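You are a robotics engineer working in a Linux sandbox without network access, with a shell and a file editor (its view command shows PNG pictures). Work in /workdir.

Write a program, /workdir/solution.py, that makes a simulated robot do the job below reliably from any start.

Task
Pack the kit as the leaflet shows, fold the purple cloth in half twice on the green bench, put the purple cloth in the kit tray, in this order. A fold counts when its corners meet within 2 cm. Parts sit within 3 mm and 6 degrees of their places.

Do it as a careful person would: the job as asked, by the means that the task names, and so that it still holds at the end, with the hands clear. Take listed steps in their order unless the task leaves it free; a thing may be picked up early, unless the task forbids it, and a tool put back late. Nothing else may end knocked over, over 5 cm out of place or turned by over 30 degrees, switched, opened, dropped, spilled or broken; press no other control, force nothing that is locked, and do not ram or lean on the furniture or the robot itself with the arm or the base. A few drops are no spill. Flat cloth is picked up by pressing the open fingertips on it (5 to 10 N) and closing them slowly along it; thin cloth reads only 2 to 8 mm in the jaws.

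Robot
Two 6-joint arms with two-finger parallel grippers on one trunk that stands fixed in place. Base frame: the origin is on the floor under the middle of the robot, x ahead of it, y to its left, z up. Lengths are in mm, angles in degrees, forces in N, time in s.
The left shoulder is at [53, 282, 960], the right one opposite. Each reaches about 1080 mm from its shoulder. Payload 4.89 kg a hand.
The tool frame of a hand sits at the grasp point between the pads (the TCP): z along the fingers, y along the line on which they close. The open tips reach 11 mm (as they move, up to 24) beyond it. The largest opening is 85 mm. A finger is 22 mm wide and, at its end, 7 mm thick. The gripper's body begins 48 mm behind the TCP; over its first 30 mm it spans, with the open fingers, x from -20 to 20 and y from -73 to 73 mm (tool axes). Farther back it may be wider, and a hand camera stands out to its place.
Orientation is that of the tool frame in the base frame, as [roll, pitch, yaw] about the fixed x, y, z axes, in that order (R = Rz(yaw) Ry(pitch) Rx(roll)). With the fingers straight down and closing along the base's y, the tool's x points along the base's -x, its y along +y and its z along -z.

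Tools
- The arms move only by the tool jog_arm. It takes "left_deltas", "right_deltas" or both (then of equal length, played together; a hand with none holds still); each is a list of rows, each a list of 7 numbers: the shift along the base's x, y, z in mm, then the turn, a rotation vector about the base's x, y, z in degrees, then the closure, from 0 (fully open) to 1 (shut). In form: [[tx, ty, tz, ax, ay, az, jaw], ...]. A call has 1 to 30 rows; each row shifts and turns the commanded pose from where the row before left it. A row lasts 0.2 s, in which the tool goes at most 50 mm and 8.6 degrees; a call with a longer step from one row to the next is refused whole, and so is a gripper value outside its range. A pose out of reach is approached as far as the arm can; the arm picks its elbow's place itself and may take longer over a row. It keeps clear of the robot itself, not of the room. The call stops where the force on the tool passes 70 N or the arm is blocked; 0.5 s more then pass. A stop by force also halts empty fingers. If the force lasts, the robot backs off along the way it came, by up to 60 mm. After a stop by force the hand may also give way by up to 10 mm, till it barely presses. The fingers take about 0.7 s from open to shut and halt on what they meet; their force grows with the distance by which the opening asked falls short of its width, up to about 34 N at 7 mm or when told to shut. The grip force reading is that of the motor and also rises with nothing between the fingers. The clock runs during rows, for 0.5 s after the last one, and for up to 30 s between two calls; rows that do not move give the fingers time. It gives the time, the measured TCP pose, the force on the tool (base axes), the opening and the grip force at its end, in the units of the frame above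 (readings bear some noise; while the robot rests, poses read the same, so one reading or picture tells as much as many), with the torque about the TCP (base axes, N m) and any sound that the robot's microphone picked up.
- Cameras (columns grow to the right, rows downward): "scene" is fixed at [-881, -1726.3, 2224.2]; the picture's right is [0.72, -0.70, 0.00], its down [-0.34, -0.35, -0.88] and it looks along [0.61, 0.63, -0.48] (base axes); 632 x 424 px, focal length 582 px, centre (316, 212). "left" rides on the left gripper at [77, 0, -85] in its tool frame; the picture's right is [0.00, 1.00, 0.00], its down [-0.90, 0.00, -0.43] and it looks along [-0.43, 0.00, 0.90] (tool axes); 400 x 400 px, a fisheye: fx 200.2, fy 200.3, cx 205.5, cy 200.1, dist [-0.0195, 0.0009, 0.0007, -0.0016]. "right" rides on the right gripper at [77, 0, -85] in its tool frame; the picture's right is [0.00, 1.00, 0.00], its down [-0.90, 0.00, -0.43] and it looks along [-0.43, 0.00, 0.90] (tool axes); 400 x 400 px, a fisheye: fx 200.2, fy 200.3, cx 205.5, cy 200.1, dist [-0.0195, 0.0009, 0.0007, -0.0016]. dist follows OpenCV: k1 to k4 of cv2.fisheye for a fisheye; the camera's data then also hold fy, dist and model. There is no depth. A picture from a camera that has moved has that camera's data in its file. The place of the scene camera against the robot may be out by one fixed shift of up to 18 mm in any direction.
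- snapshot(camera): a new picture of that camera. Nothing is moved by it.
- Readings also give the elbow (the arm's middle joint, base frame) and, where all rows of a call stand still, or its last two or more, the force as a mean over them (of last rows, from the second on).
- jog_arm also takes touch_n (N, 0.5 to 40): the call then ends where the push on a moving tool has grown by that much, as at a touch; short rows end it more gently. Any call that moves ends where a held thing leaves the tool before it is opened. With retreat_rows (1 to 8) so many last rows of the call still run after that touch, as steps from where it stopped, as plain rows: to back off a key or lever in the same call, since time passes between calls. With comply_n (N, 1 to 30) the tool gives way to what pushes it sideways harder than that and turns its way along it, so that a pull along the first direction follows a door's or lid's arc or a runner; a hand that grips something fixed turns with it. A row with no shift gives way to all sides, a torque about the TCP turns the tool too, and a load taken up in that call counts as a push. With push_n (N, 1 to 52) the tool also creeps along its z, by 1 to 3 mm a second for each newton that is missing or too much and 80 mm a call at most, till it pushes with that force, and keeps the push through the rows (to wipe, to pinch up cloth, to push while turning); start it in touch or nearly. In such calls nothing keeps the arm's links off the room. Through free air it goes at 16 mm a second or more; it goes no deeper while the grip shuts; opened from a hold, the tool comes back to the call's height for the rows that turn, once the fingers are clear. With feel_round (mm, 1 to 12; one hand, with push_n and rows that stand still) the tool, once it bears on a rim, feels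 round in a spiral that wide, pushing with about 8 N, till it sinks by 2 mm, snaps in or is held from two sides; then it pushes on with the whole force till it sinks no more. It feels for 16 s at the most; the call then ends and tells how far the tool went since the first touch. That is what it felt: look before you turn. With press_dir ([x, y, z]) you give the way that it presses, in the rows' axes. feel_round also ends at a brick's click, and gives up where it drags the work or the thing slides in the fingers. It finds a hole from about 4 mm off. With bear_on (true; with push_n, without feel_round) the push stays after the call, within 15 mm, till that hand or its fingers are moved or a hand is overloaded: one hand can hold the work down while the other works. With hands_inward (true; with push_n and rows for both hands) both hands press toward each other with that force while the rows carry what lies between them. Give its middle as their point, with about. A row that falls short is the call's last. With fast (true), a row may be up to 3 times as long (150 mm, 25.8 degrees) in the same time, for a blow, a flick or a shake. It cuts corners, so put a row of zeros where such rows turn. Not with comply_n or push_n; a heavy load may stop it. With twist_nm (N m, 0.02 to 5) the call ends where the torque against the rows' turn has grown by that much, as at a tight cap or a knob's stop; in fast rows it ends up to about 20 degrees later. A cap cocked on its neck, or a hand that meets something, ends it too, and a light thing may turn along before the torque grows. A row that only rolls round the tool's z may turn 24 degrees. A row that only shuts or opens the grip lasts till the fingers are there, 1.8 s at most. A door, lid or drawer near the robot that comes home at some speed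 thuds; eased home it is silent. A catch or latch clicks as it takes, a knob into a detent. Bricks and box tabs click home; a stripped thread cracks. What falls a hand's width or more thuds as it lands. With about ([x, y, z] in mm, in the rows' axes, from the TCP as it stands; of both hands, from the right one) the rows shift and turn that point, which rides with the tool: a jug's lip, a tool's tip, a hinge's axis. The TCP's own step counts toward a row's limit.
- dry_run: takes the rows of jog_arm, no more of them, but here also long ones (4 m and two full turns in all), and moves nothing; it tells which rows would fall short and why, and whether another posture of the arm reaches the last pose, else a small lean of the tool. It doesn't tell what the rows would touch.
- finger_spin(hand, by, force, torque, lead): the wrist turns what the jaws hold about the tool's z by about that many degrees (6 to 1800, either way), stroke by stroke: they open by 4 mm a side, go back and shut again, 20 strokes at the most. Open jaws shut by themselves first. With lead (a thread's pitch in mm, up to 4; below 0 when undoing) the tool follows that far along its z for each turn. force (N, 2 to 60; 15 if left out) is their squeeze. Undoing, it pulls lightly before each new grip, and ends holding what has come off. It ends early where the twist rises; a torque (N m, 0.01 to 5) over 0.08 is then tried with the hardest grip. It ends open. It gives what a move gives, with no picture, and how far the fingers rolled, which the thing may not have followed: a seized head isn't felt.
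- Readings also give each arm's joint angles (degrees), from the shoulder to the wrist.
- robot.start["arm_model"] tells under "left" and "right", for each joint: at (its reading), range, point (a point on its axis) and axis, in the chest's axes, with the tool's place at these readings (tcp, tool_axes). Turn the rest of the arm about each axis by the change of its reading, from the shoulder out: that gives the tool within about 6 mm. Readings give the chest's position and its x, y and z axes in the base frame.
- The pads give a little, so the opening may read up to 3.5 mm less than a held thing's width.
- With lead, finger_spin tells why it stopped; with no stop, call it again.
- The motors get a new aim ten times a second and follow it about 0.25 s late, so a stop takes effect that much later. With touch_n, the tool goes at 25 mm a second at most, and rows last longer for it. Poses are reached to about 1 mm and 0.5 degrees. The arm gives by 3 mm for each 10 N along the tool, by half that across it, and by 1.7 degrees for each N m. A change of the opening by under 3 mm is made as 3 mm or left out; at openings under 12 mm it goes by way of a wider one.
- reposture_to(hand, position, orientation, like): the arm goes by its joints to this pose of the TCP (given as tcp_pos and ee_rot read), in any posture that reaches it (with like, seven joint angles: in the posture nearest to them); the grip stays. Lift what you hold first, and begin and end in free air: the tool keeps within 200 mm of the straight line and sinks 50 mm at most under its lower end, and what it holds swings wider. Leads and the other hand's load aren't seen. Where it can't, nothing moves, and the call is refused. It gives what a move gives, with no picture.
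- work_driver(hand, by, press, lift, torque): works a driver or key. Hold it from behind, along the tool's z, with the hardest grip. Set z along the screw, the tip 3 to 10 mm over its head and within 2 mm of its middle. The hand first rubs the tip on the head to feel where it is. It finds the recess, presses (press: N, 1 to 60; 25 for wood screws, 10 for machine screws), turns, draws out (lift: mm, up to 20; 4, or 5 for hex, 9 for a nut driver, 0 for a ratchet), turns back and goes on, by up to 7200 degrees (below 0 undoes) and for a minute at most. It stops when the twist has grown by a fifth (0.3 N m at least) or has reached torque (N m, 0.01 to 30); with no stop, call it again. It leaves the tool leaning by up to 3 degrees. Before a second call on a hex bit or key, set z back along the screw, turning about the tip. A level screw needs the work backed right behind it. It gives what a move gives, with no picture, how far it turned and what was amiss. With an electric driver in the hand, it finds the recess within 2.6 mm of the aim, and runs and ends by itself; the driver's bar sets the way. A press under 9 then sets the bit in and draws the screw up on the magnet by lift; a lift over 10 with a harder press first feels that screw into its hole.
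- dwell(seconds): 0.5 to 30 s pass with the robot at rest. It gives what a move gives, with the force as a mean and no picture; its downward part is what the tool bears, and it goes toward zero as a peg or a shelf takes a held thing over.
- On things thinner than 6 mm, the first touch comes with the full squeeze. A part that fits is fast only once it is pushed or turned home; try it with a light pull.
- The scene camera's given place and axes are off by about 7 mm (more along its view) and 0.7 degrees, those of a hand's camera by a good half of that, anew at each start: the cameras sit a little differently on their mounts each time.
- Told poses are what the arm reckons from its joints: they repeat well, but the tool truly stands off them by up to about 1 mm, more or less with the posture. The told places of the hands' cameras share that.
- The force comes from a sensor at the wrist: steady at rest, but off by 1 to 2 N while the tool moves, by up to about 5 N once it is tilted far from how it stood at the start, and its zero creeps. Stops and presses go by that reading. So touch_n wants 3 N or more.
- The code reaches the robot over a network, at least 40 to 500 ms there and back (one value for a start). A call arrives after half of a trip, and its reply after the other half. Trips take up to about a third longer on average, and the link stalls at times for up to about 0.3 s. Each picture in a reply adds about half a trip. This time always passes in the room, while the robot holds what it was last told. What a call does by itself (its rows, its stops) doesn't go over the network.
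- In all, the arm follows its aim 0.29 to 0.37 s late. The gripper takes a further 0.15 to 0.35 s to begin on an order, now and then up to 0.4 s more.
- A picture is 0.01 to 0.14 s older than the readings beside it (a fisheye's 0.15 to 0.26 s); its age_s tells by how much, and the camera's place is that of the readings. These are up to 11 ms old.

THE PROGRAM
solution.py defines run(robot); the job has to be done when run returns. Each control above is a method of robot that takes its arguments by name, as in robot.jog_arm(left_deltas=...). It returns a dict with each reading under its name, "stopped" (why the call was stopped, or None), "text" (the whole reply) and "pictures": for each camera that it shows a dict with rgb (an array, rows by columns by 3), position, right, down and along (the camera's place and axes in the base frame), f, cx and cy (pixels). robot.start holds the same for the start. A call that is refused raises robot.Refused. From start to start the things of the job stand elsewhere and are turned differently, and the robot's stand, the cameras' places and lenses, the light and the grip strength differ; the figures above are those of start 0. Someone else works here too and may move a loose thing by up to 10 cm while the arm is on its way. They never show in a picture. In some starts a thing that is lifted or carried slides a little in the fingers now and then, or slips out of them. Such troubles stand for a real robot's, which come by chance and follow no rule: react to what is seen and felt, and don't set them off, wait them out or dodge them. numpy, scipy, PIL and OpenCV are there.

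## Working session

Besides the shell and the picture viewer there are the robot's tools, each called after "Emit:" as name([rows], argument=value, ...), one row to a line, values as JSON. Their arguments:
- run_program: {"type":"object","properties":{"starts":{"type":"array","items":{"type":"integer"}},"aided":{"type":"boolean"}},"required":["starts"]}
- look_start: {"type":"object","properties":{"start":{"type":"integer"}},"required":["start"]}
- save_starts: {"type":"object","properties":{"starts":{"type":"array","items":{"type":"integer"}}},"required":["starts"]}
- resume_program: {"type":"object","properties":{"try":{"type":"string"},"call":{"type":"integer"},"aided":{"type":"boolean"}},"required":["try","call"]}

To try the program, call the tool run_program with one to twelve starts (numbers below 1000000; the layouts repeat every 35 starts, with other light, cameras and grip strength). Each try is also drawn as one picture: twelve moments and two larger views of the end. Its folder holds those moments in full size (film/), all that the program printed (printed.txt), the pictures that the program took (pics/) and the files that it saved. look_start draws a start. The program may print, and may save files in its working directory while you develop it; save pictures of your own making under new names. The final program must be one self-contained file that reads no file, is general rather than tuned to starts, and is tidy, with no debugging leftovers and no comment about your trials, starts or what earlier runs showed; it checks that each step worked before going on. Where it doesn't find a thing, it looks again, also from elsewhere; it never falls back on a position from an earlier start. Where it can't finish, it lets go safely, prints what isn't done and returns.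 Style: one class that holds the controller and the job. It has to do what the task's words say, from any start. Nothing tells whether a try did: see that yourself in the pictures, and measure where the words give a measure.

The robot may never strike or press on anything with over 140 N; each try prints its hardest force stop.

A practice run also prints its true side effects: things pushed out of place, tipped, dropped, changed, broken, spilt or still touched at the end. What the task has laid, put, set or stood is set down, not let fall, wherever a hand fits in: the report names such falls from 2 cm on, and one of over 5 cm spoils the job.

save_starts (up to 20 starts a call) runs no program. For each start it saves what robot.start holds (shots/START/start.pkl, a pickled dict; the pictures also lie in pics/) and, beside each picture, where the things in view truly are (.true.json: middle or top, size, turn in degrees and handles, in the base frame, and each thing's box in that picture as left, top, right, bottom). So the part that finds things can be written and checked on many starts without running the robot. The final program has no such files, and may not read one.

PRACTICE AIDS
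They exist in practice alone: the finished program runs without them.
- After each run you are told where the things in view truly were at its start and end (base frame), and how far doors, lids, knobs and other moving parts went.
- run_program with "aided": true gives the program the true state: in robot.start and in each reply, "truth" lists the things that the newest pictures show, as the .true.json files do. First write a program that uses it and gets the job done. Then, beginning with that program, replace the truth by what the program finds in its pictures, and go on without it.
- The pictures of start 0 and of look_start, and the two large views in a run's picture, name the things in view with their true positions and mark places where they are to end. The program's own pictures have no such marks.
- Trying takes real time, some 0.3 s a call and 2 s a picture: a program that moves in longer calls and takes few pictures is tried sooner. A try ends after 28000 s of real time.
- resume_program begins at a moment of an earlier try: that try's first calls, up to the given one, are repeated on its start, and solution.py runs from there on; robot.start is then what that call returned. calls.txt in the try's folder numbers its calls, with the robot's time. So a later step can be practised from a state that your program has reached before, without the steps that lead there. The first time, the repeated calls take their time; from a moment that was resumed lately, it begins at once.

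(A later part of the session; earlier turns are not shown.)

Emit:
run_program(starts=[3,8,10,14,16,21,22,26,30,6,25,28], aided=true)

```text
start 3: the program ran to its end; ended at 263 s after 131 calls; force stops 0; side effects: none; picture: runs/054_start3/film.png
truly, at the start (base frame, mm): kit tray middle [780.0, 107.0, 769.0], turned -92.0 degrees; short black spool middle [815.0, -190.0, 766.0], turned 113.0 degrees; short red spool middle [784.0, -66.0, 766.0], turned 127.0 degrees; short teal spool middle [698.0, -227.0, 766.0], turned -17.0 degrees; short purple spool middle [847.0, -83.0, 766.0], turned 129.0 degrees; short white spool middle [766.0, -130.0, 766.0], turned -72.0 degrees; yellow bead tube middle [904.0, -166.0, 768.0], turned 63.0 degrees; pink bead tube middle [843.0, -263.0, 768.0], turned -50.0 degrees; blue bead tube middle [669.0, -52.0, 768.0], turned 122.0 degrees; orange bead tube middle [636.0, -245.0, 768.0], turned -24.0 degrees; green bead tube middle [847.0, -136.0, 768.0], turned 96.0 degrees; purple cloth middle [833.0, 392.0, 741.0], its own corners [[661.0, 483.0, 741.0], [736.0, 234.0, 741.0], [990.0, 305.0, 741.0], [916.0, 553.0, 741.0]], 100% lying open; green bench top [875.0, 310.0, 740.0], turned -90.0 degrees; kit tray top [721.0, 109.0, 745.0], turned -92.0 degrees
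truly, at the end (base frame, mm): kit tray middle [780.0, 107.0, 769.0], turned -92.0 degrees; short black spool middle [815.0, -190.0, 766.0], turned 113.0 degrees; short red spool middle [784.0, -66.0, 766.0], turned 127.0 degrees; short teal spool middle [698.0, -227.0, 766.0], turned -17.0 degrees; short purple spool middle [847.0, -83.0, 766.0], turned 129.0 degrees; short white spool middle [766.0, -130.0, 766.0], turned -72.0 degrees; yellow bead tube middle [904.0, -166.0, 768.0], turned 63.0 degrees; pink bead tube middle [843.0, -263.0, 768.0], turned -50.0 degrees; blue bead tube middle [669.0, -52.0, 768.0], turned 122.0 degrees; orange bead tube middle [636.0, -245.0, 768.0], turned -24.0 degrees; green bead tube middle [847.0, -136.0, 768.0], turned 96.0 degrees; purple cloth middle [727.0, 103.0, 753.0], its own corners [[775.0, 156.0, 746.0], [783.0, 147.0, 746.0], [796.0, 150.0, 746.0], [796.0, 161.0, 746.0]], 27% lying open; green bench top [875.0, 310.0, 740.0], turned -90.0 degrees; kit tray top [721.0, 109.0, 745.0], turned -92.0 degrees; class kit leaflet middle [1053.0, -50.0, 873.0], turned -90.0 degrees
f2 15 f3 28 pat0 22

start 8: the program ran to its end; ended at 292 s after 130 calls; force stops 0; side effects: none; picture: runs/054_start8/film.png
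truly, at the start (base frame, mm): kit tray middle [781.0, 61.0, 769.0], turned -91.0 degrees; short black spool middle [764.0, -240.0, 766.0], turned 116.0 degrees; short red spool middle [798.0, -104.0, 766.0], turned 16.0 degrees; short teal spool middle [669.0, -225.0, 766.0], turned 117.0 degrees; short purple spool middle [672.0, -334.0, 766.0], turned 88.0 degrees; short white spool middle [890.0, -168.0, 766.0], turned -74.0 degrees; yellow bead tube middle [719.0, -325.0, 768.0], turned 85.0 degrees; pink bead tube middle [872.0, -106.0, 768.0], turned -141.0 degrees; blue bead tube middle [799.0, -158.0, 768.0], turned -10.0 degrees; orange bead tube middle [688.0, -98.0, 768.0], turned -77.0 degrees; green bead tube middle [789.0, -343.0, 768.0], turned 167.0 degrees; purple cloth middle [849.0, 367.0, 741.0], its own corners [[759.0, 540.0, 741.0], [679.0, 293.0, 741.0], [928.0, 205.0, 741.0], [1009.0, 452.0, 741.0]], 100% lying open; green bench top [875.0, 260.0, 740.0], turned -90.0 degrees; kit tray top [722.0, 62.0, 745.0], turned -91.0 degrees
truly, at the end (base frame, mm): kit tray middle [781.0, 61.0, 769.0], turned -91.0 degrees; short black spool middle [764.0, -240.0, 766.0], turned 116.0 degrees; short red spool middle [798.0, -104.0, 766.0], turned 16.0 degrees; short teal spool middle [669.0, -225.0, 766.0], turned 117.0 degrees; short purple spool middle [672.0, -334.0, 766.0], turned 88.0 degrees; short white spool middle [890.0, -168.0, 766.0], turned -74.0 degrees; yellow bead tube middle [719.0, -325.0, 768.0], turned 85.0 degrees; pink bead tube middle [872.0, -106.0, 768.0], turned -141.0 degrees; blue bead tube middle [799.0, -158.0, 768.0], turned -10.0 degrees; orange bead tube middle [688.0, -98.0, 768.0], turned -77.0 degrees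; green bead tube middle [789.0, -343.0, 768.0], turned 167.0 degrees; purple cloth middle [728.0, 55.0, 753.0], its own corners [[791.0, 102.0, 746.0], [782.0, 103.0, 746.0], [790.0, 111.0, 748.0], [788.0, 114.0, 746.0]], 27% lying open; green bench top [875.0, 260.0, 740.0], turned -90.0 degrees; kit tray top [722.0, 62.0, 745.0], turned -91.0 degrees; class kit leaflet middle [1044.0, -106.0, 873.0], turned -89.0 degrees
f2 10 f3 24 pat0 13

start 10: the program ran to its end; ended at 114 s after 59 calls; force stops 0; side effects: none; picture: runs/054_start10/film.png
truly, at the start (base frame, mm): kit tray middle [791.0, 38.0, 769.0], turned -93.0 degrees; short black spool middle [895.0, -338.0, 766.0], turned 108.0 degrees; short red spool middle [867.0, -175.0, 766.0], turned 143.0 degrees; short teal spool middle [695.0, -344.0, 766.0], turned 77.0 degrees; short purple spool middle [648.0, -268.0, 766.0], turned 132.0 degrees; short white spool middle [841.0, -240.0, 766.0], turned 33.0 degrees; yellow bead tube middle [751.0, -342.0, 768.0], turned 59.0 degrees; pink bead tube middle [799.0, -136.0, 768.0], turned 101.0 degrees; blue bead tube middle [728.0, -138.0, 768.0], turned -158.0 degrees; orange bead tube middle [622.0, -151.0, 768.0], turned 170.0 degrees; green bead tube middle [780.0, -206.0, 768.0], turned 111.0 degrees; purple cloth middle [824.0, 363.0, 741.0], its own corners [[697.0, 511.0, 741.0], [677.0, 252.0, 741.0], [939.0, 225.0, 741.0], [960.0, 484.0, 741.0]], 100% lying open; green bench top [875.0, 260.0, 740.0], turned -90.0 degrees; kit tray top [732.0, 41.0, 745.0], turned -93.0 degrees
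truly, at the end (base frame, mm): kit tray middle [791.0, 38.0, 769.0], turned -93.0 degrees; short black spool middle [895.0, -338.0, 766.0], turned 108.0 degrees; short red spool middle [867.0, -175.0, 766.0], turned 143.0 degrees; short teal spool middle [695.0, -344.0, 766.0], turned 77.0 degrees; short purple spool middle [648.0, -268.0, 766.0], turned 132.0 degrees; short white spool middle [841.0, -240.0, 766.0], turned 33.0 degrees; yellow bead tube middle [751.0, -342.0, 768.0], turned 59.0 degrees; pink bead tube middle [799.0, -136.0, 768.0], turned 101.0 degrees; blue bead tube middle [728.0, -138.0, 768.0], turned -158.0 degrees; orange bead tube middle [622.0, -151.0, 768.0], turned 170.0 degrees; green bead tube middle [780.0, -206.0, 768.0], turned 111.0 degrees; purple cloth middle [703.0, 289.0, 745.0], its own corners [[737.0, 153.0, 741.0], [730.0, 153.0, 741.0], [781.0, 398.0, 741.0], [771.0, 409.0, 742.0]], 51% lying open; green bench top [875.0, 260.0, 740.0], turned -90.0 degrees; kit tray top [732.0, 41.0, 745.0], turned -93.0 degrees
  ~~~~~~~~~~~~~~^^^^^^
  File "solution.py", line 1318, in fold_once
    c = KitPacker.fold_once(s, near); s.rec('f1', seen=c); return c
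  File "solution.py", line 1052, in fold_once
    raise Failure("the first fold has not come out right")
<run_path>.Failure: the first fold has not come out right

start 14: the program ran to its end; ended at 258 s after 134 calls; force stops 0; side effects: none; picture: runs/054_start14/film.png
truly, at the start (base frame, mm): kit tray middle [772.0, 44.0, 769.0], turned -100.0 degrees; short black spool middle [847.0, -203.0, 766.0], turned 176.0 degrees; short red spool middle [694.0, -265.0, 766.0], turned 50.0 degrees; short teal spool middle [904.0, -302.0, 766.0], turned -45.0 degrees; short purple spool middle [842.0, -143.0, 766.0], turned -133.0 degrees; short white spool middle [654.0, -327.0, 766.0], turned 8.0 degrees; yellow bead tube middle [749.0, -264.0, 768.0], turned 109.0 degrees; pink bead tube middle [798.0, -281.0, 768.0], turned -26.0 degrees; blue bead tube middle [760.0, -161.0, 768.0], turned -152.0 degrees; orange bead tube middle [675.0, -194.0, 768.0], turned 180.0 degrees; green bead tube middle [748.0, -218.0, 768.0], turned -75.0 degrees; purple cloth middle [783.0, 332.0, 741.0], its own corners [[637.0, 463.0, 741.0], [650.0, 203.0, 741.0], [914.0, 210.0, 741.0], [902.0, 470.0, 741.0]], 100% lying open; green bench top [875.0, 260.0, 740.0], turned -90.0 degrees; kit tray top [714.0, 54.0, 745.0], turned -100.0 degrees
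truly, at the end (base frame, mm): kit tray middle [772.0, 44.0, 769.0], turned -100.0 degrees; short black spool middle [847.0, -203.0, 766.0], turned 176.0 degrees; short red spool middle [694.0, -265.0, 766.0], turned 50.0 degrees; short teal spool middle [904.0, -302.0, 766.0], turned -45.0 degrees; short purple spool middle [842.0, -143.0, 766.0], turned -133.0 degrees; short white spool middle [654.0, -327.0, 766.0], turned 8.0 degrees; yellow bead tube middle [749.0, -264.0, 768.0], turned 109.0 degrees; pink bead tube middle [798.0, -281.0, 768.0], turned -26.0 degrees; blue bead tube middle [760.0, -161.0, 768.0], turned -152.0 degrees; orange bead tube middle [675.0, -194.0, 768.0], turned 180.0 degrees; green bead tube middle [748.0, -218.0, 768.0], turned -75.0 degrees; purple cloth middle [721.0, 47.0, 756.0], its own corners [[782.0, 92.0, 746.0], [767.0, 72.0, 749.0], [792.0, 80.0, 753.0], [784.0, 110.0, 746.0]], 24% lying open; green bench top [875.0, 260.0, 740.0], turned -90.0 degrees; kit tray top [714.0, 54.0, 745.0], turned -100.0 degrees; class kit leaflet middle [1053.0, -100.0, 873.0], turned -90.0 degrees
f2 12 f3 23 pat0 42

start 16: the program ran to its end; ended at 245 s after 133 calls; force stops 0; side effects: none; picture: runs/054_start16/film.png
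truly, at the start (base frame, mm): kit tray middle [771.0, 57.0, 769.0], turned -93.0 degrees; short black spool middle [679.0, -389.0, 766.0], turned -165.0 degrees; short red spool middle [847.0, -363.0, 766.0], turned -14.0 degrees; short teal spool middle [888.0, -219.0, 766.0], turned 130.0 degrees; short purple spool middle [709.0, -250.0, 766.0], turned -6.0 degrees; short white spool middle [763.0, -189.0, 766.0], turned 174.0 degrees; yellow bead tube middle [875.0, -96.0, 768.0], turned 176.0 degrees; pink bead tube middle [765.0, -124.0, 768.0], turned -41.0 degrees; blue bead tube middle [656.0, -328.0, 768.0], turned 0.0 degrees; orange bead tube middle [819.0, -274.0, 768.0], turned 81.0 degrees; green bead tube middle [653.0, -129.0, 768.0], turned 29.0 degrees; purple cloth middle [777.0, 360.0, 741.0], its own corners [[657.0, 514.0, 741.0], [624.0, 256.0, 741.0], [884.0, 216.0, 741.0], [917.0, 471.0, 741.0]], 100% lying open; green bench top [875.0, 260.0, 740.0], turned -90.0 degrees; kit tray top [712.0, 60.0, 745.0], turned -93.0 degrees; class kit leaflet middle [1053.0, -100.0, 873.0], turned -90.0 degrees
truly, at the end (base frame, mm): kit tray middle [771.0, 57.0, 769.0], turned -93.0 degrees; short black spool middle [679.0, -389.0, 766.0], turned -165.0 degrees; short red spool middle [847.0, -363.0, 766.0], turned -14.0 degrees; short teal spool middle [888.0, -219.0, 766.0], turned 130.0 degrees; short purple spool middle [709.0, -250.0, 766.0], turned -6.0 degrees; short white spool middle [763.0, -189.0, 766.0], turned 174.0 degrees; yellow bead tube middle [875.0, -96.0, 768.0], turned 176.0 degrees; pink bead tube middle [765.0, -124.0, 768.0], turned -41.0 degrees; blue bead tube middle [656.0, -328.0, 768.0], turned 0.0 degrees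; orange bead tube middle [819.0, -274.0, 768.0], turned 81.0 degrees; green bead tube middle [653.0, -129.0, 768.0], turned 29.0 degrees; purple cloth middle [717.0, 53.0, 755.0], its own corners [[765.0, 106.0, 746.0], [778.0, 87.0, 746.0], [762.0, 121.0, 746.0], [758.0, 123.0, 746.0]], 24% lying open; green bench top [875.0, 260.0, 740.0], turned -90.0 degrees; kit tray top [712.0, 60.0, 745.0], turned -93.0 degrees; class kit leaflet middle [1053.0, -100.0, 873.0], turned -90.0 degrees
f2 13 f3 43 pat0 41

start 21: the program ran to its end; ended at 288 s after 131 calls; force stops 0; side effects: none; picture: runs/054_start21/film.png
truly, at the start (base frame, mm): kit tray middle [772.0, 56.0, 769.0], turned -94.0 degrees; short black spool middle [687.0, -272.0, 766.0], turned 71.0 degrees; short red spool middle [807.0, -346.0, 766.0], turned 11.0 degrees; short teal spool middle [834.0, -208.0, 766.0], turned 9.0 degrees; short purple spool middle [638.0, -180.0, 766.0], turned 80.0 degrees; short white spool middle [645.0, -344.0, 766.0], turned -116.0 degrees; yellow bead tube middle [753.0, -266.0, 768.0], turned -42.0 degrees; pink bead tube middle [795.0, -103.0, 768.0], turned -164.0 degrees; blue bead tube middle [888.0, -270.0, 768.0], turned 97.0 degrees; orange bead tube middle [848.0, -114.0, 768.0], turned 116.0 degrees; green bead tube middle [749.0, -113.0, 768.0], turned 20.0 degrees; purple cloth middle [789.0, 372.0, 741.0], its own corners [[635.0, 491.0, 741.0], [666.0, 233.0, 741.0], [929.0, 259.0, 741.0], [898.0, 516.0, 741.0]], 100% lying open; green bench top [875.0, 260.0, 740.0], turned -90.0 degrees; kit tray top [713.0, 61.0, 745.0], turned -94.0 degrees
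truly, at the end (base frame, mm): kit tray middle [772.0, 56.0, 769.0], turned -94.0 degrees; short black spool middle [687.0, -272.0, 766.0], turned 71.0 degrees; short red spool middle [807.0, -346.0, 766.0], turned 11.0 degrees; short teal spool middle [834.0, -208.0, 766.0], turned 9.0 degrees; short purple spool middle [638.0, -180.0, 766.0], turned 80.0 degrees; short white spool middle [645.0, -344.0, 766.0], turned -116.0 degrees; yellow bead tube middle [753.0, -266.0, 768.0], turned -42.0 degrees; pink bead tube middle [795.0, -103.0, 768.0], turned -164.0 degrees; blue bead tube middle [888.0, -270.0, 768.0], turned 97.0 degrees; orange bead tube middle [848.0, -114.0, 768.0], turned 116.0 degrees; green bead tube middle [749.0, -113.0, 768.0], turned 20.0 degrees; purple cloth middle [720.0, 55.0, 755.0], its own corners [[770.0, 109.0, 746.0], [773.0, 104.0, 746.0], [788.0, 94.0, 746.0], [791.0, 104.0, 746.0]], 25% lying open; green bench top [875.0, 260.0, 740.0], turned -90.0 degrees; kit tray top [713.0, 61.0, 745.0], turned -94.0 degrees; class kit leaflet middle [1053.0, -100.0, 873.0], turned -90.0 degrees
f2 16 f3 15 pat0 23

start 22: the program ran to its end; ended at 279 s after 132 calls; force stops 0; side effects: none; picture: runs/054_start22/film.png
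truly, at the start (base frame, mm): kit tray middle [789.0, 42.0, 769.0], turned -92.0 degrees; short black spool middle [701.0, -171.0, 766.0], turned -118.0 degrees; short red spool middle [790.0, -185.0, 766.0], turned -44.0 degrees; short teal spool middle [885.0, -313.0, 766.0], turned 133.0 degrees; short purple spool middle [740.0, -249.0, 766.0], turned 4.0 degrees; short white spool middle [827.0, -249.0, 766.0], turned 83.0 degrees; yellow bead tube middle [772.0, -314.0, 768.0], turned -156.0 degrees; pink bead tube middle [708.0, -324.0, 768.0], turned -134.0 degrees; blue bead tube middle [913.0, -121.0, 768.0], turned 41.0 degrees; orange bead tube middle [800.0, -116.0, 768.0], turned -177.0 degrees; green bead tube middle [888.0, -185.0, 768.0], turned -43.0 degrees; purple cloth middle [814.0, 339.0, 741.0], its own corners [[677.0, 478.0, 741.0], [675.0, 218.0, 741.0], [938.0, 209.0, 741.0], [942.0, 468.0, 741.0]], 100% lying open; green bench top [875.0, 260.0, 740.0], turned -90.0 degrees; kit tray top [730.0, 44.0, 745.0], turned -92.0 degrees
truly, at the end (base frame, mm): kit tray middle [789.0, 42.0, 769.0], turned -92.0 degrees; short black spool middle [701.0, -171.0, 766.0], turned -118.0 degrees; short red spool middle [790.0, -185.0, 766.0], turned -44.0 degrees; short teal spool middle [885.0, -313.0, 766.0], turned 133.0 degrees; short purple spool middle [740.0, -249.0, 766.0], turned 4.0 degrees; short white spool middle [827.0, -249.0, 766.0], turned 83.0 degrees; yellow bead tube middle [772.0, -314.0, 768.0], turned -156.0 degrees; pink bead tube middle [708.0, -324.0, 768.0], turned -134.0 degrees; blue bead tube middle [913.0, -121.0, 768.0], turned 41.0 degrees; orange bead tube middle [800.0, -116.0, 768.0], turned -177.0 degrees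; green bead tube middle [888.0, -185.0, 768.0], turned -43.0 degrees; purple cloth middle [711.0, 22.0, 758.0], its own corners [[726.0, 61.0, 746.0], [774.0, -8.0, 746.0], [790.0, 55.0, 747.0], [779.0, 106.0, 746.0]], 26% lying open; green bench top [875.0, 260.0, 740.0], turned -90.0 degrees; kit tray top [730.0, 44.0, 745.0], turned -92.0 degrees; class kit leaflet middle [1053.0, -100.0, 873.0], turned -90.0 degrees
f2 12 f3 110 pat0 114

start 26: the program ran to its end; ended at 276 s after 131 calls; force stops 0; side effects: none; picture: runs/054_start26/film.png
truly, at the start (base frame, mm): kit tray middle [792.0, 72.0, 769.0], turned -91.0 degrees; short black spool middle [847.0, -342.0, 766.0], turned 3.0 degrees; short red spool middle [835.0, -100.0, 766.0], turned 125.0 degrees; short teal spool middle [784.0, -304.0, 766.0], turned -161.0 degrees; short purple spool middle [697.0, -116.0, 766.0], turned 178.0 degrees; short white spool middle [779.0, -223.0, 766.0], turned 129.0 degrees; yellow bead tube middle [626.0, -179.0, 768.0], turned 83.0 degrees; pink bead tube middle [645.0, -104.0, 768.0], turned -179.0 degrees; blue bead tube middle [857.0, -191.0, 768.0], turned -115.0 degrees; orange bead tube middle [642.0, -333.0, 768.0], turned 106.0 degrees; green bead tube middle [808.0, -152.0, 768.0], turned -95.0 degrees; purple cloth middle [856.0, 343.0, 741.0], its own corners [[727.0, 489.0, 741.0], [710.0, 229.0, 741.0], [972.0, 206.0, 741.0], [991.0, 465.0, 741.0]], 100% lying open; green bench top [875.0, 260.0, 740.0], turned -90.0 degrees; kit tray top [733.0, 74.0, 745.0], turned -91.0 degrees
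truly, at the end (base frame, mm): kit tray middle [793.0, 72.0, 769.0], turned -91.0 degrees; short black spool middle [847.0, -342.0, 766.0], turned 3.0 degrees; short red spool middle [835.0, -100.0, 766.0], turned 125.0 degrees; short teal spool middle [784.0, -304.0, 766.0], turned -161.0 degrees; short purple spool middle [697.0, -116.0, 766.0], turned 178.0 degrees; short white spool middle [779.0, -223.0, 766.0], turned 129.0 degrees; yellow bead tube middle [626.0, -179.0, 768.0], turned 83.0 degrees; pink bead tube middle [645.0, -104.0, 768.0], turned -179.0 degrees; blue bead tube middle [857.0, -191.0, 768.0], turned -115.0 degrees; orange bead tube middle [642.0, -333.0, 768.0], turned 106.0 degrees; green bead tube middle [808.0, -152.0, 768.0], turned -95.0 degrees; purple cloth middle [744.0, 71.0, 756.0], its own corners [[802.0, 117.0, 746.0], [788.0, 118.0, 750.0], [816.0, 128.0, 746.0], [803.0, 139.0, 746.0]], 25% lying open; green bench top [875.0, 260.0, 740.0], turned -90.0 degrees; kit tray top [734.0, 74.0, 745.0], turned -91.0 degrees; class kit leaflet middle [1053.0, -100.0, 873.0], turned -90.0 degrees
f2 23 f3 22 pat0 30

start 30: the program ran to its end; ended at 287 s after 132 calls; force stops 0; side effects: none; picture: runs/054_start30/film.png
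truly, at the start (base frame, mm): kit tray middle [789.0, 61.0, 769.0], turned -94.0 degrees; short black spool middle [920.0, -340.0, 766.0], turned -82.0 degrees; short red spool middle [701.0, -137.0, 766.0], turned 50.0 degrees; short teal spool middle [735.0, -211.0, 766.0], turned -134.0 degrees; short purple spool middle [656.0, -290.0, 766.0], turned -108.0 degrees; short white spool middle [875.0, -183.0, 766.0], turned 37.0 degrees; yellow bead tube middle [905.0, -128.0, 768.0], turned 65.0 degrees; pink bead tube middle [840.0, -111.0, 768.0], turned -84.0 degrees; blue bead tube middle [773.0, -308.0, 768.0], turned -63.0 degrees; orange bead tube middle [659.0, -360.0, 768.0], turned -151.0 degrees; green bead tube middle [639.0, -102.0, 768.0], turned -136.0 degrees; purple cloth middle [795.0, 362.0, 741.0], its own corners [[660.0, 502.0, 741.0], [655.0, 242.0, 741.0], [917.0, 233.0, 741.0], [924.0, 490.0, 741.0]], 100% lying open; green bench top [875.0, 260.0, 740.0], turned -90.0 degrees; kit tray top [730.0, 65.0, 745.0], turned -94.0 degrees
truly, at the end (base frame, mm): kit tray middle [789.0, 61.0, 769.0], turned -94.0 degrees; short black spool middle [920.0, -340.0, 766.0], turned -82.0 degrees; short red spool middle [701.0, -137.0, 766.0], turned 50.0 degrees; short teal spool middle [735.0, -211.0, 766.0], turned -134.0 degrees; short purple spool middle [656.0, -290.0, 766.0], turned -108.0 degrees; short white spool middle [875.0, -183.0, 766.0], turned 37.0 degrees; yellow bead tube middle [905.0, -128.0, 768.0], turned 65.0 degrees; pink bead tube middle [840.0, -111.0, 768.0], turned -84.0 degrees; blue bead tube middle [773.0, -308.0, 768.0], turned -63.0 degrees; orange bead tube middle [659.0, -360.0, 768.0], turned -151.0 degrees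; green bead tube middle [639.0, -102.0, 768.0], turned -136.0 degrees; purple cloth middle [731.0, 62.0, 751.0], its own corners [[795.0, 111.0, 746.0], [793.0, 99.0, 746.0], [791.0, 114.0, 746.0], [775.0, 126.0, 756.0]], 27% lying open; green bench top [875.0, 260.0, 740.0], turned -90.0 degrees; kit tray top [730.0, 65.0, 745.0], turned -94.0 degrees; class kit leaflet middle [1053.0, -100.0, 873.0], turned -90.0 degrees
f2 16 f3 32 pat0 34

start 6: the program ran to its end; ended at 57 s after 34 calls; force stops 0; side effects: none; picture: runs/054_start6/film.png
truly, at the start (base frame, mm): kit tray middle [830.0, 59.0, 769.0], turned -89.0 degrees; short black spool middle [931.0, -146.0, 766.0], turned 156.0 degrees; short red spool middle [837.0, -202.0, 766.0], turned 90.0 degrees; short teal spool middle [833.0, -123.0, 766.0], turned -69.0 degrees; short purple spool middle [706.0, -272.0, 766.0], turned 120.0 degrees; short white spool middle [929.0, -294.0, 766.0], turned -123.0 degrees; yellow bead tube middle [694.0, -192.0, 768.0], turned 175.0 degrees; pink bead tube middle [945.0, -220.0, 768.0], turned -1.0 degrees; blue bead tube middle [753.0, -367.0, 768.0], turned 132.0 degrees; orange bead tube middle [704.0, -147.0, 768.0], turned 87.0 degrees; green bead tube middle [764.0, -269.0, 768.0], turned -136.0 degrees; purple cloth middle [851.0, 364.0, 741.0], its own corners [[701.0, 489.0, 741.0], [724.0, 231.0, 741.0], [986.0, 245.0, 741.0], [966.0, 504.0, 741.0]], 100% lying open; green bench top [925.0, 260.0, 740.0], turned -90.0 degrees; kit tray top [771.0, 58.0, 745.0], turned -89.0 degrees
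truly, at the end (base frame, mm): kit tray middle [830.0, 59.0, 769.0], turned -89.0 degrees; short black spool middle [931.0, -146.0, 766.0], turned 156.0 degrees; short red spool middle [837.0, -202.0, 766.0], turned 90.0 degrees; short teal spool middle [833.0, -123.0, 766.0], turned -69.0 degrees; short purple spool middle [706.0, -272.0, 766.0], turned 120.0 degrees; short white spool middle [929.0, -294.0, 766.0], turned -123.0 degrees; yellow bead tube middle [694.0, -192.0, 768.0], turned 175.0 degrees; pink bead tube middle [945.0, -220.0, 768.0], turned -1.0 degrees; blue bead tube middle [753.0, -367.0, 768.0], turned 132.0 degrees; orange bead tube middle [704.0, -147.0, 768.0], turned 87.0 degrees; green bead tube middle [764.0, -269.0, 768.0], turned -136.0 degrees; purple cloth middle [831.0, 370.0, 742.0], its own corners [[680.0, 251.0, 741.0], [938.0, 231.0, 741.0], [977.0, 459.0, 741.0], [723.0, 513.0, 741.0]], 98% lying open; green bench top [925.0, 260.0, 740.0], turned -90.0 degrees; kit tray top [771.0, 58.0, 745.0], turned -89.0 degrees
    corners = self.lay_out(middle, turned, near)
  File "solution.py", line 1313, in lay_out
    c = KitPacker.lay_out(s, *a); s.rec('flat', seen=c); return c
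  File "solution.py", line 1013, in lay_out
    raise Failure("the cloth does not lie open")
<run_path>.Failure: the cloth does not lie open

start 25: the program ran to its end; ended at 278 s after 126 calls; force stops 0; side effects: none; picture: runs/054_start25/film.png
truly, at the start (base frame, mm): kit tray middle [821.0, 39.0, 769.0], turned -92.0 degrees; short black spool middle [845.0, -254.0, 766.0], turned 76.0 degrees; short red spool middle [821.0, -130.0, 766.0], turned 60.0 degrees; short teal spool middle [925.0, -278.0, 766.0], turned 150.0 degrees; short purple spool middle [829.0, -193.0, 766.0], turned -101.0 degrees; short white spool middle [766.0, -347.0, 766.0], turned -102.0 degrees; yellow bead tube middle [710.0, -299.0, 768.0], turned 76.0 degrees; pink bead tube middle [741.0, -187.0, 768.0], turned 136.0 degrees; blue bead tube middle [758.0, -289.0, 768.0], turned 88.0 degrees; orange bead tube middle [758.0, -125.0, 768.0], turned -109.0 degrees; green bead tube middle [838.0, -311.0, 768.0], turned 94.0 degrees; purple cloth middle [806.0, 372.0, 741.0], its own corners [[666.0, 508.0, 741.0], [669.0, 247.0, 741.0], [933.0, 244.0, 741.0], [931.0, 503.0, 741.0]], 100% lying open; green bench top [925.0, 260.0, 740.0], turned -90.0 degrees; kit tray top [762.0, 41.0, 745.0], turned -92.0 degrees
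truly, at the end (base frame, mm): kit tray middle [821.0, 39.0, 769.0], turned -92.0 degrees; short black spool middle [845.0, -254.0, 766.0], turned 76.0 degrees; short red spool middle [821.0, -130.0, 766.0], turned 60.0 degrees; short teal spool middle [925.0, -278.0, 766.0], turned 150.0 degrees; short purple spool middle [829.0, -193.0, 766.0], turned -101.0 degrees; short white spool middle [766.0, -347.0, 766.0], turned -102.0 degrees; yellow bead tube middle [710.0, -299.0, 768.0], turned 76.0 degrees; pink bead tube middle [741.0, -187.0, 768.0], turned 136.0 degrees; blue bead tube middle [758.0, -289.0, 768.0], turned 88.0 degrees; orange bead tube middle [758.0, -125.0, 768.0], turned -109.0 degrees; green bead tube middle [838.0, -311.0, 768.0], turned 94.0 degrees; purple cloth middle [769.0, 41.0, 753.0], its own corners [[821.0, 95.0, 756.0], [822.0, 85.0, 745.0], [834.0, 89.0, 753.0], [829.0, 103.0, 755.0]], 27% lying open; green bench top [925.0, 260.0, 740.0], turned -90.0 degrees; kit tray top [762.0, 41.0, 745.0], turned -92.0 degrees; class kit leaflet middle [1087.0, -81.0, 873.0], turned -89.0 degrees
f2 11 f3 28 pat0 22

start 28: the program ran to its end; ended at 251 s after 127 calls; force stops 0; side effects: none; picture: runs/054_start28/film.png
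truly, at the start (base frame, mm): kit tray middle [817.0, 42.0, 769.0], turned -87.0 degrees; short black spool middle [734.0, -169.0, 766.0], turned 91.0 degrees; short red spool middle [718.0, -326.0, 766.0], turned -90.0 degrees; short teal spool middle [951.0, -136.0, 766.0], turned 151.0 degrees; short purple spool middle [865.0, -199.0, 766.0], turned -1.0 degrees; short white spool middle [854.0, -283.0, 766.0], turned 102.0 degrees; yellow bead tube middle [839.0, -131.0, 768.0], turned -171.0 degrees; pink bead tube middle [788.0, -224.0, 768.0], turned 101.0 degrees; blue bead tube middle [695.0, -277.0, 768.0], turned -68.0 degrees; orange bead tube middle [762.0, -111.0, 768.0], turned 171.0 degrees; green bead tube middle [909.0, -249.0, 768.0], turned 141.0 degrees; purple cloth middle [864.0, 376.0, 741.0], its own corners [[743.0, 529.0, 741.0], [712.0, 271.0, 741.0], [973.0, 233.0, 741.0], [1005.0, 491.0, 741.0]], 100% lying open; green bench top [925.0, 260.0, 740.0], turned -90.0 degrees; kit tray top [758.0, 39.0, 745.0], turned -87.0 degrees
truly, at the end (base frame, mm): kit tray middle [817.0, 42.0, 769.0], turned -87.0 degrees; short black spool middle [734.0, -169.0, 766.0], turned 91.0 degrees; short red spool middle [718.0, -326.0, 766.0], turned -90.0 degrees; short teal spool middle [951.0, -136.0, 766.0], turned 151.0 degrees; short purple spool middle [865.0, -199.0, 766.0], turned -1.0 degrees; short white spool middle [854.0, -283.0, 766.0], turned 102.0 degrees; yellow bead tube middle [839.0, -131.0, 768.0], turned -171.0 degrees; pink bead tube middle [788.0, -224.0, 768.0], turned 101.0 degrees; blue bead tube middle [695.0, -277.0, 768.0], turned -68.0 degrees; orange bead tube middle [762.0, -111.0, 768.0], turned 171.0 degrees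; green bead tube middle [909.0, -249.0, 768.0], turned 141.0 degrees; purple cloth middle [764.0, 39.0, 753.0], its own corners [[833.0, 84.0, 749.0], [827.0, 83.0, 749.0], [828.0, 91.0, 751.0], [821.0, 104.0, 753.0]], 27% lying open; green bench top [925.0, 260.0, 740.0], turned -90.0 degrees; kit tray top [758.0, 39.0, 745.0], turned -87.0 degrees; class kit leaflet middle [1092.0, -60.0, 873.0], turned -91.0 degrees
f2 11 f3 28 pat0 24
```

```bash
cd /workdir; python tools/lg.py fold 054 | sed 's/{.*}//'; python tools/lg.py carry 054
```

```text
054_10  no 'f1'
054_14  f1 2 -4 | 5 -8 | flap err -1 | took -24 22 -18 | up -4 12 35 ferr 4 3 | laid 18 23 24 fmov 2 -1 | open 19 26 16 | f2 21 34 -12 | top-bot 2 6 03 -1 5 0 12 10 4 -1 = 12
054_16  f1 3 -14 | 2 -8 | flap err -6 | took -25 25 -10 | up -8 18 30 ferr 3 1 | laid 9 25 25 fmov 2 -1 | open 11 29 20 | f2 14 39 -10 | top-bot -4 9 03 -2 0 1 12 9 2 -1 = 13
054_21  f1 5 -7 | 2 -11 | flap err 0 | took -20 19 -15 | up -3 10 30 ferr 4 2 | laid 15 19 20 fmov 0 0 | open 21 20 9 | f2 21 25 -9 | top-bot 6 -6 03 -2 12 4 12 11 2 -1 = 16
054_22  f1 4 -6 | 3 -10 | flap err -0 | took -22 19 -18 | up -4 10 30 ferr 5 3 | laid 15 19 20 fmov 1 0 | open 18 24 15 | f2 16 36 -13 | top-bot 2 7 03 3 2 0 12 10 2 -1 = 12
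054_25  f1 2 -5 | 4 -7 | flap err 2 | took -21 18 -17 | up -3 9 29 ferr 3 4 | laid 15 18 20 fmov 2 -0 | open 23 19 10 | f2 24 26 -11 | top-bot 6 -4 03 -1 5 2 12 8 2 -1 = 11
054_26  f1 4 -6 | 6 -9 | flap err -9 | took -26 25 -12 | up -8 18 33 ferr 5 4 | laid 11 26 26 fmov 2 -0 | open 10 30 21 | f2 12 41 -12 | top-bot -4 13 03 -11 12 -1 12 10 4 -1 = 23
054_28  f1 1 -5 | 2 -8 | flap err -2 | took -22 21 -14 | up -4 13 29 ferr 4 1 | laid 13 21 21 fmov 3 -1 | open 23 20 10 | f2 24 25 -11 | top-bot 4 -2 03 -2 6 2 12 9 1 -1 = 11
054_3  f1 2 -6 | 3 -7 | flap err 0 | took -22 19 -17 | up -3 9 32 ferr 4 2 | laid 17 19 21 fmov 0 0 | open 23 20 13 | f2 25 31 -13 | top-bot 8 2 03 2 5 0 12 9 1 -1 = 15
054_30  f1 5 -5 | 3 -9 | flap err -3 | took -25 22 -16 | up -5 14 34 ferr 6 3 | laid 15 23 24 fmov 0 3 | open 19 28 17 | f2 21 39 -12 | top-bot 6 7 03 -1 5 1 12 10 3 -1 = 16
054_8  f1 3 -6 | 2 -9 | flap err -5 | took -24 23 -14 | up -6 15 31 ferr 4 1 | laid 12 23 23 fmov 0 0 | open 14 27 19 | f2 14 38 -11 | top-bot -2 8 03 2 1 0 12 9 1 -1 = 10
054_10 {s=40, g=85, rel=30}
054_14 {s=34, g=85, rel=50} f2 12 D[4 2 -8 1] T[3 -3 1 -1] z[1 0 1 1] | pin 30 | dow 34 | f3 23 D[10 0 -9 -2] T[6 0 1 -6] z[17 0 5 2] | pat0 42 D[14 3 -21 4] T[16 2 -6 -13] z[0 0 3 7] |
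054_16 {s=40, g=85, rel=50} f2 13 D[1 2 -5 2] T[5 -7 -2 4] z[3 0 1 2] | pin 54 | dow 57 | f3 43 D[2 -4 -6 8] T[11 0 -10 -1] z[41 0 6 31] | pat0 41 D[5 -3 -9 6] T[15 -2 -24 11] z[0 0 0 0] |
054_21 {s=26, g=70, rel=50} f2 16 D[3 5 -5 -3] T[1 1 7 -9] z[6 0 1 2] | pin 17 | dow 17 | f3 15 D[8 1 -5 -5] T[-2 4 1 -3] z[7 0 2 0] | pat0 23 D[9 -4 -5 0] T[-6 11 6 -12] z[0 0 0 0] |
054_22 {s=22, g=60, rel=30} f2 12 D[5 1 -7 1] T[1 -5 1 2] z[1 0 1 1] | pin 27 | dow 106 | f3 110 D[38 -34 -25 21] T[35 26 -55 -6] z[0 0 0 0] | pat0 114 D[36 -32 -24 21] T[40 27 -57 -10] z[0 0 0 1] |
054_25 {s=34, g=85, rel=30} f2 11 D[2 3 -4 -1] T[-1 1 5 -5] z[2 0 1 0] | pin 30 | dow 30 | f3 28 D[7 -2 -8 3] T[5 0 -2 -3] z[23 4 0 10] | pat0 22 D[9 -3 -9 3] T[6 5 -3 -8] z[10 11 0 8] |
054_26 {s=22, g=60, rel=50} f2 23 D[3 2 -8 3] T[14 -8 -4 -2] z[0 0 1 1] | pin 22 | dow 26 | f3 22 D[8 -3 -12 6] T[3 -4 2 -2] z[14 0 6 2] | pat0 30 D[10 -6 -16 12] T[9 -6 4 -8] z[0 0 4 0] |
054_28 {s=26, g=70, rel=30} f2 11 D[2 3 -4 -1] T[0 0 5 -5] z[2 0 1 0] | pin 27 | dow 26 | f3 28 D[5 -2 -5 2] T[8 -6 -3 1] z[24 5 0 7] | pat0 24 D[4 0 -5 1] T[14 -9 -6 -0] z[4 0 0 2] |
054_3 {s=26, g=70, rel=50} f2 15 D[6 0 -7 1] T[-1 -1 5 -3] z[0 0 1 0] | pin 27 | dow 27 | f3 28 D[10 -4 -10 4] T[-2 7 0 -4] z[23 0 6 10] | pat0 22 D[11 -8 -8 4] T[0 10 -2 -8] z[0 0 0 0] |
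054_30 {s=34, g=85, rel=50} f2 16 D[6 0 -9 3] T[2 -3 2 -2] z[1 0 1 0] | pin 33 | dow 33 | f3 32 D[2 2 -6 2] T[10 -4 -6 1] z[28 2 1 0] | pat0 34 D[-1 4 -6 3] T[19 -5 -13 -1] z[10 0 0 0] |
054_8 {s=26, g=70, rel=30} f2 10 D[3 1 -6 1] T[3 -6 0 4] z[2 0 1 2] | pin 26 | dow 29 | f3 24 D[-3 2 -4 5] T[6 -3 -3 0] z[22 0 7 19] | pat0 13 D[4 -1 -7 4] T[5 -6 0 1] z[0 0 0 2] |
```

```bash
cd /workdir; ls; ls src tools; wc -l src/*; cat build.sh
```

```text
__pycache__
build.sh
dev
mk.sh
pics
runs
shots
solution.py
src
start0
tmp
tools
src:
dbg.py
p0_head.py
p1_move.py
p2_see.py
p3_plan.py
p4_survey.py
p5_kit.py
p6_cloth_see.py
p7_cloth.py
p9_run.py
x1.py

tools:
ba.py
geo.py
kin.py
lg.py
mont.py
off.py
off2.py
plan_test.py
q.py
tab.py
tg.py
tr.py
va.py
vb.py
vw.py
vw2.py
vw3.py
vw4.py
vw5.py
vw6.py
   80 src/dbg.py
  136 src/p0_head.py
   91 src/p1_move.py
  135 src/p2_see.py
   67 src/p3_plan.py
  255 src/p4_survey.py
  159 src/p5_kit.py
   80 src/p6_cloth_see.py
  254 src/p7_cloth.py
   28 src/p9_run.py
   53 src/x1.py
 1338 total
#!/bin/bash
cd /workdir; cat src/p[0-9]*.py > solution.py; for f in "$@"; do cat $f >> solution.py; done; python -m py_compile solution.py && wc -l solution.py
```

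```bash
cd /workdir; cat src/p0_head.py src/p1_move.py
```

```text
"""Packs the sewing kit as its leaflet shows, folds the cloth twice and lays it in the tray."""
import re
from dataclasses import dataclass
from itertools import combinations, product

import cv2
import numpy as np
from scipy import ndimage
from scipy.optimize import least_squares, linear_sum_assignment
from scipy.spatial.transform import Rotation

HANDS = ("left", "right")
UP = np.array([0.0, 0.0, 1.0])
SIDE = {"left": 1, "right": -1}
ROLL = {"left": 0, "right": 180}            # the right hand works with its camera on top
CAMERA = np.array([77.0, 0.0, -85.0])       # a hand's camera in its tool frame
FINGER_TIP = 24.0                           # how far shut fingers reach beyond the TCP

# Sizes of the things, in mm. In the tray's frame u runs along the rack, to the right as the
# leaflet draws it, and v from the cloth's compartment toward the rack.
BENCH = 740.0
EDGE_BAND = 10.5        # the bare wood in front of the bench's green top
TRAY_HALF = np.array([112.0, 145.0])
TRAY_RIM, RACK_TOP, PEG_TOP, TRAY_FLOOR = BENCH + 38, BENCH + 24, BENCH + 58, BENCH + 5
HOLE_RADIUS = 11.75
SLOTS_U = 42.0 * np.arange(-2, 3)
COMPARTMENT_V, COMPARTMENT_HALF = -59.0, np.array([106.0, 80.0])
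KINDS = {
    "spool": dict(radius=17.0, height=52.0, row_v=111.5, bite=8.0, seat=RACK_TOP),
    "tube": dict(radius=12.0, height=56.0, row_v=50.0, bite=5.0, seat=TRAY_FLOOR),
}
LEAFLET_LEAN = 28.0
CARRY = BENCH + 86      # the level of a carried part's foot: over everything on the bench
PAD_SPOTS = ((0, 7), (0, 13), (4, 17))      # where on a pad to take a part: across it, along it
JAW_PLAY = 3.0          # between each open finger and a part

CLOTH = 262.0           # a side of the open cloth
CLOTH_TOP = BENCH + 1
OVERHANG = 65.0         # how far the once folded cloth hangs over the bench's edge to be taken
DOWNWARD = [0, 0, -1]


class Failure(Exception):
    """A step could not be done."""


@dataclass
class View:
    """A hand camera's picture, with the place and the axes (as rows) that it was taken from."""
    rgb: np.ndarray
    origin: np.ndarray
    axes: np.ndarray
    lens: dict


@dataclass(eq=False)
class Part:
    """A spool or a tube: where it stands, on which level, and the slot that it belongs in."""
    kind: str
    colour: np.ndarray
    xy: np.ndarray
    foot: float = BENCH
    slot: int = -1
    seated: bool = False

    @property
    def radius(self):
        return KINDS[self.kind]["radius"]

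    @property
    def height(self):
        return KINDS[self.kind]["height"]

    @property
    def top(self):
        return self.foot + self.height


def unit(v):
    return np.asarray(v, float) / np.linalg.norm(v)


def at(xy, z):
    """Points of the plan, raised to the height z."""
    xy = np.asarray(xy, float)[..., :2]
    return np.concatenate([xy, np.broadcast_to(z, xy.shape[:-1])[..., None]], -1)


def heading(degrees):
    a = np.radians(degrees)
    return np.stack([np.cos(a), np.sin(a)], -1)


def bearing(v):
    return float(np.degrees(np.arctan2(v[1], v[0])))


def turn(axis, degrees):
    return Rotation.from_rotvec(np.asarray(axis, float) * degrees, degrees=True).as_matrix()


def attitude(toward, lean, roll=0):
    """Tool axes for fingers that lean toward a bearing.

    With no roll they close across that bearing, and the camera is below the leaning hand.
    """
    return turn(UP, toward) @ turn([0, -1, 0], lean) @ turn(UP, roll) @ np.diag([-1.0, 1.0, -1.0])


def plan_grid(middle, half):
    """A square of points around a middle, a millimetre apart."""
    span = np.arange(-half, half + 1.0)
    return np.stack(np.meshgrid(span, span, indexing="ij"), -1) + middle[:2]


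def disc(radius):
    return cv2.getStructuringElement(cv2.MORPH_ELLIPSE, (2 * radius + 1, 2 * radius + 1))


def chroma(rgb):
    """Red and blue against green, as log ratios: the colour apart from the light's strength."""
    log = np.log(np.maximum(rgb, 0) + 10.0)
    return log[..., [0, 2]] - log[..., 1:2]


def warmth(rgb):
    return chroma(rgb) @ np.float32([1, -1])


def yellowness(rgb):
    return np.maximum(np.minimum(rgb[..., 0], rgb[..., 1]) - rgb[..., 2], 0)


PARKED = {"left": ([600, 520, 1030], attitude(0, 0)), "right": ([640, -330, 1000], attitude(50, 20, 180))}


class KitPacker:
    """The controller of the two arms and the job that they do."""

    def __init__(self, robot):
        self.robot = robot
        self.reading = robot.start
        self.gap = {hand: 85.0 for hand in HANDS}
        self.mount = {hand: np.zeros(6) for hand in HANDS}
        self.busy = "right"
        self.parts = []
        self.tray_middle = self.tray_axes = self.leaflet_foot = self.edge = None

    # ------------------------------------------------------------------ moving

    def pose(self, hand):
        axes = Rotation.from_euler("xyz", self.reading[hand + "_ee_rot"], degrees=True).as_matrix()
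        return np.array(self.reading[hand + "_tcp_pos"], float), axes

    def play(self, *legs, step=45.0, twist=8.0, **options):
        """Moves through the legs and tells whether the hands got to the end of them.

        A leg maps hands to (position, axes, gap), where None keeps what is; under "rows" it may
        name the least number of rows that it lasts.
        """
        hands = [hand for hand in HANDS if any(hand in leg for leg in legs)]
        now = {hand: (*self.pose(hand), self.gap[hand]) for hand in hands}
        rows, owners = {hand: [] for hand in hands}, []
        for number, leg in enumerate(legs):
            count, changes = leg.get("rows", 1), {}
            for hand in hands:
                old = now[hand]
                new = now[hand] = [o if n is None else n for o, n in zip(old, leg.get(hand, old))]
                shift = np.asarray(new[0], float) - old[0]
                swing = Rotation.from_matrix(new[1] @ old[1].T).as_rotvec(degrees=True)
                count = int(np.ceil(max(count, np.linalg.norm(shift) / step, np.linalg.norm(swing) / twist)))
                changes[hand] = np.r_[shift, swing], old[2], new[2]
            owners += [number] * count
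            for hand, (change, old_gap, new_gap) in changes.items():
                for gap in np.linspace(old_gap, new_gap, count + 1)[1:]:
                    rows[hand].append([*(change / count).tolist(), float(np.clip(1 - gap / 85, 0, 1))])
        for first in range(0, len(owners), 30):
            deltas = {hand + "_deltas": rows[hand][first:first + 30] for hand in hands}
            self.reading = self.robot.jog_arm(**deltas, **options)
            stop = self.reading["stopped"] or ""
            row = re.search(r"row (\d+)", stop)
            last = min(first + (int(row[1]) if row else 30), len(owners)) - 1
            for hand in hands:
                self.gap[hand] = 85 * (1 - rows[hand][last][6])
            if "left the tool" in stop:         # also told when fingers only leave the cloth that they touched
                rest = legs[owners[last]:]
                return self.play({**dict.fromkeys(hands, (None, None, None)), **rest[0]}, *rest[1:],
                                 step=step, twist=twist, **options)
            if stop or any("out of reach" in key for key in self.reading):
                return False
        return True

    def go(self, hand, position=None, axes=None, gap=None, rows=1, **options):
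        return self.play({hand: (position, axes, gap), "rows": rows}, **options)

    def settle(self, hand, position, axes):
        """Takes out what is left of a move's error."""
        for _ in range(3):
            here, turned = self.pose(hand)
            if (np.linalg.norm(here - position) < 0.3
                    and Rotation.from_matrix(turned @ axes.T).magnitude() < np.radians(0.2)):
                break
            self.go(hand, position, axes, rows=2)

    def look(self, hand):
        self.reading = self.robot.dwell(seconds=0.5)        # a picture lags, so come to rest first
        return self.as_view(hand, self.robot.snapshot(camera=hand)["pictures"][hand])

    def look_from(self, hand, place, axes):
        """Brings the hand's camera to a place, or as near to it as the arm gets, and looks."""
        self.go(hand, np.asarray(place, float) - axes @ CAMERA, axes)
        return self.look(hand)

    @staticmethod
    def in_reach(hand, position, axes):
        """Whether the arm gets to the pose without being stretched out or wound up at the wrist."""
        side = SIDE[hand]
        wrist = position - 241.8 * axes[:, 2] - [60, 420 * side, 960]
        across = np.hypot(*wrist[:2])
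        if across < 250:
            return False
        forward = at(heading(bearing(wrist) + side * np.degrees(np.arcsin(133.7 / across))), 0)
        link = unit(np.cross(axes[:, 2], np.cross(UP, forward)))
        forearm = wrist - 100 * link
        roll = np.degrees(np.arctan2(axes[:, 1] @ link, -axes[:, 0] @ link))
        return bool(np.hypot(forearm @ forward, forearm[2]) < 803 and -120 < roll < 170)
```

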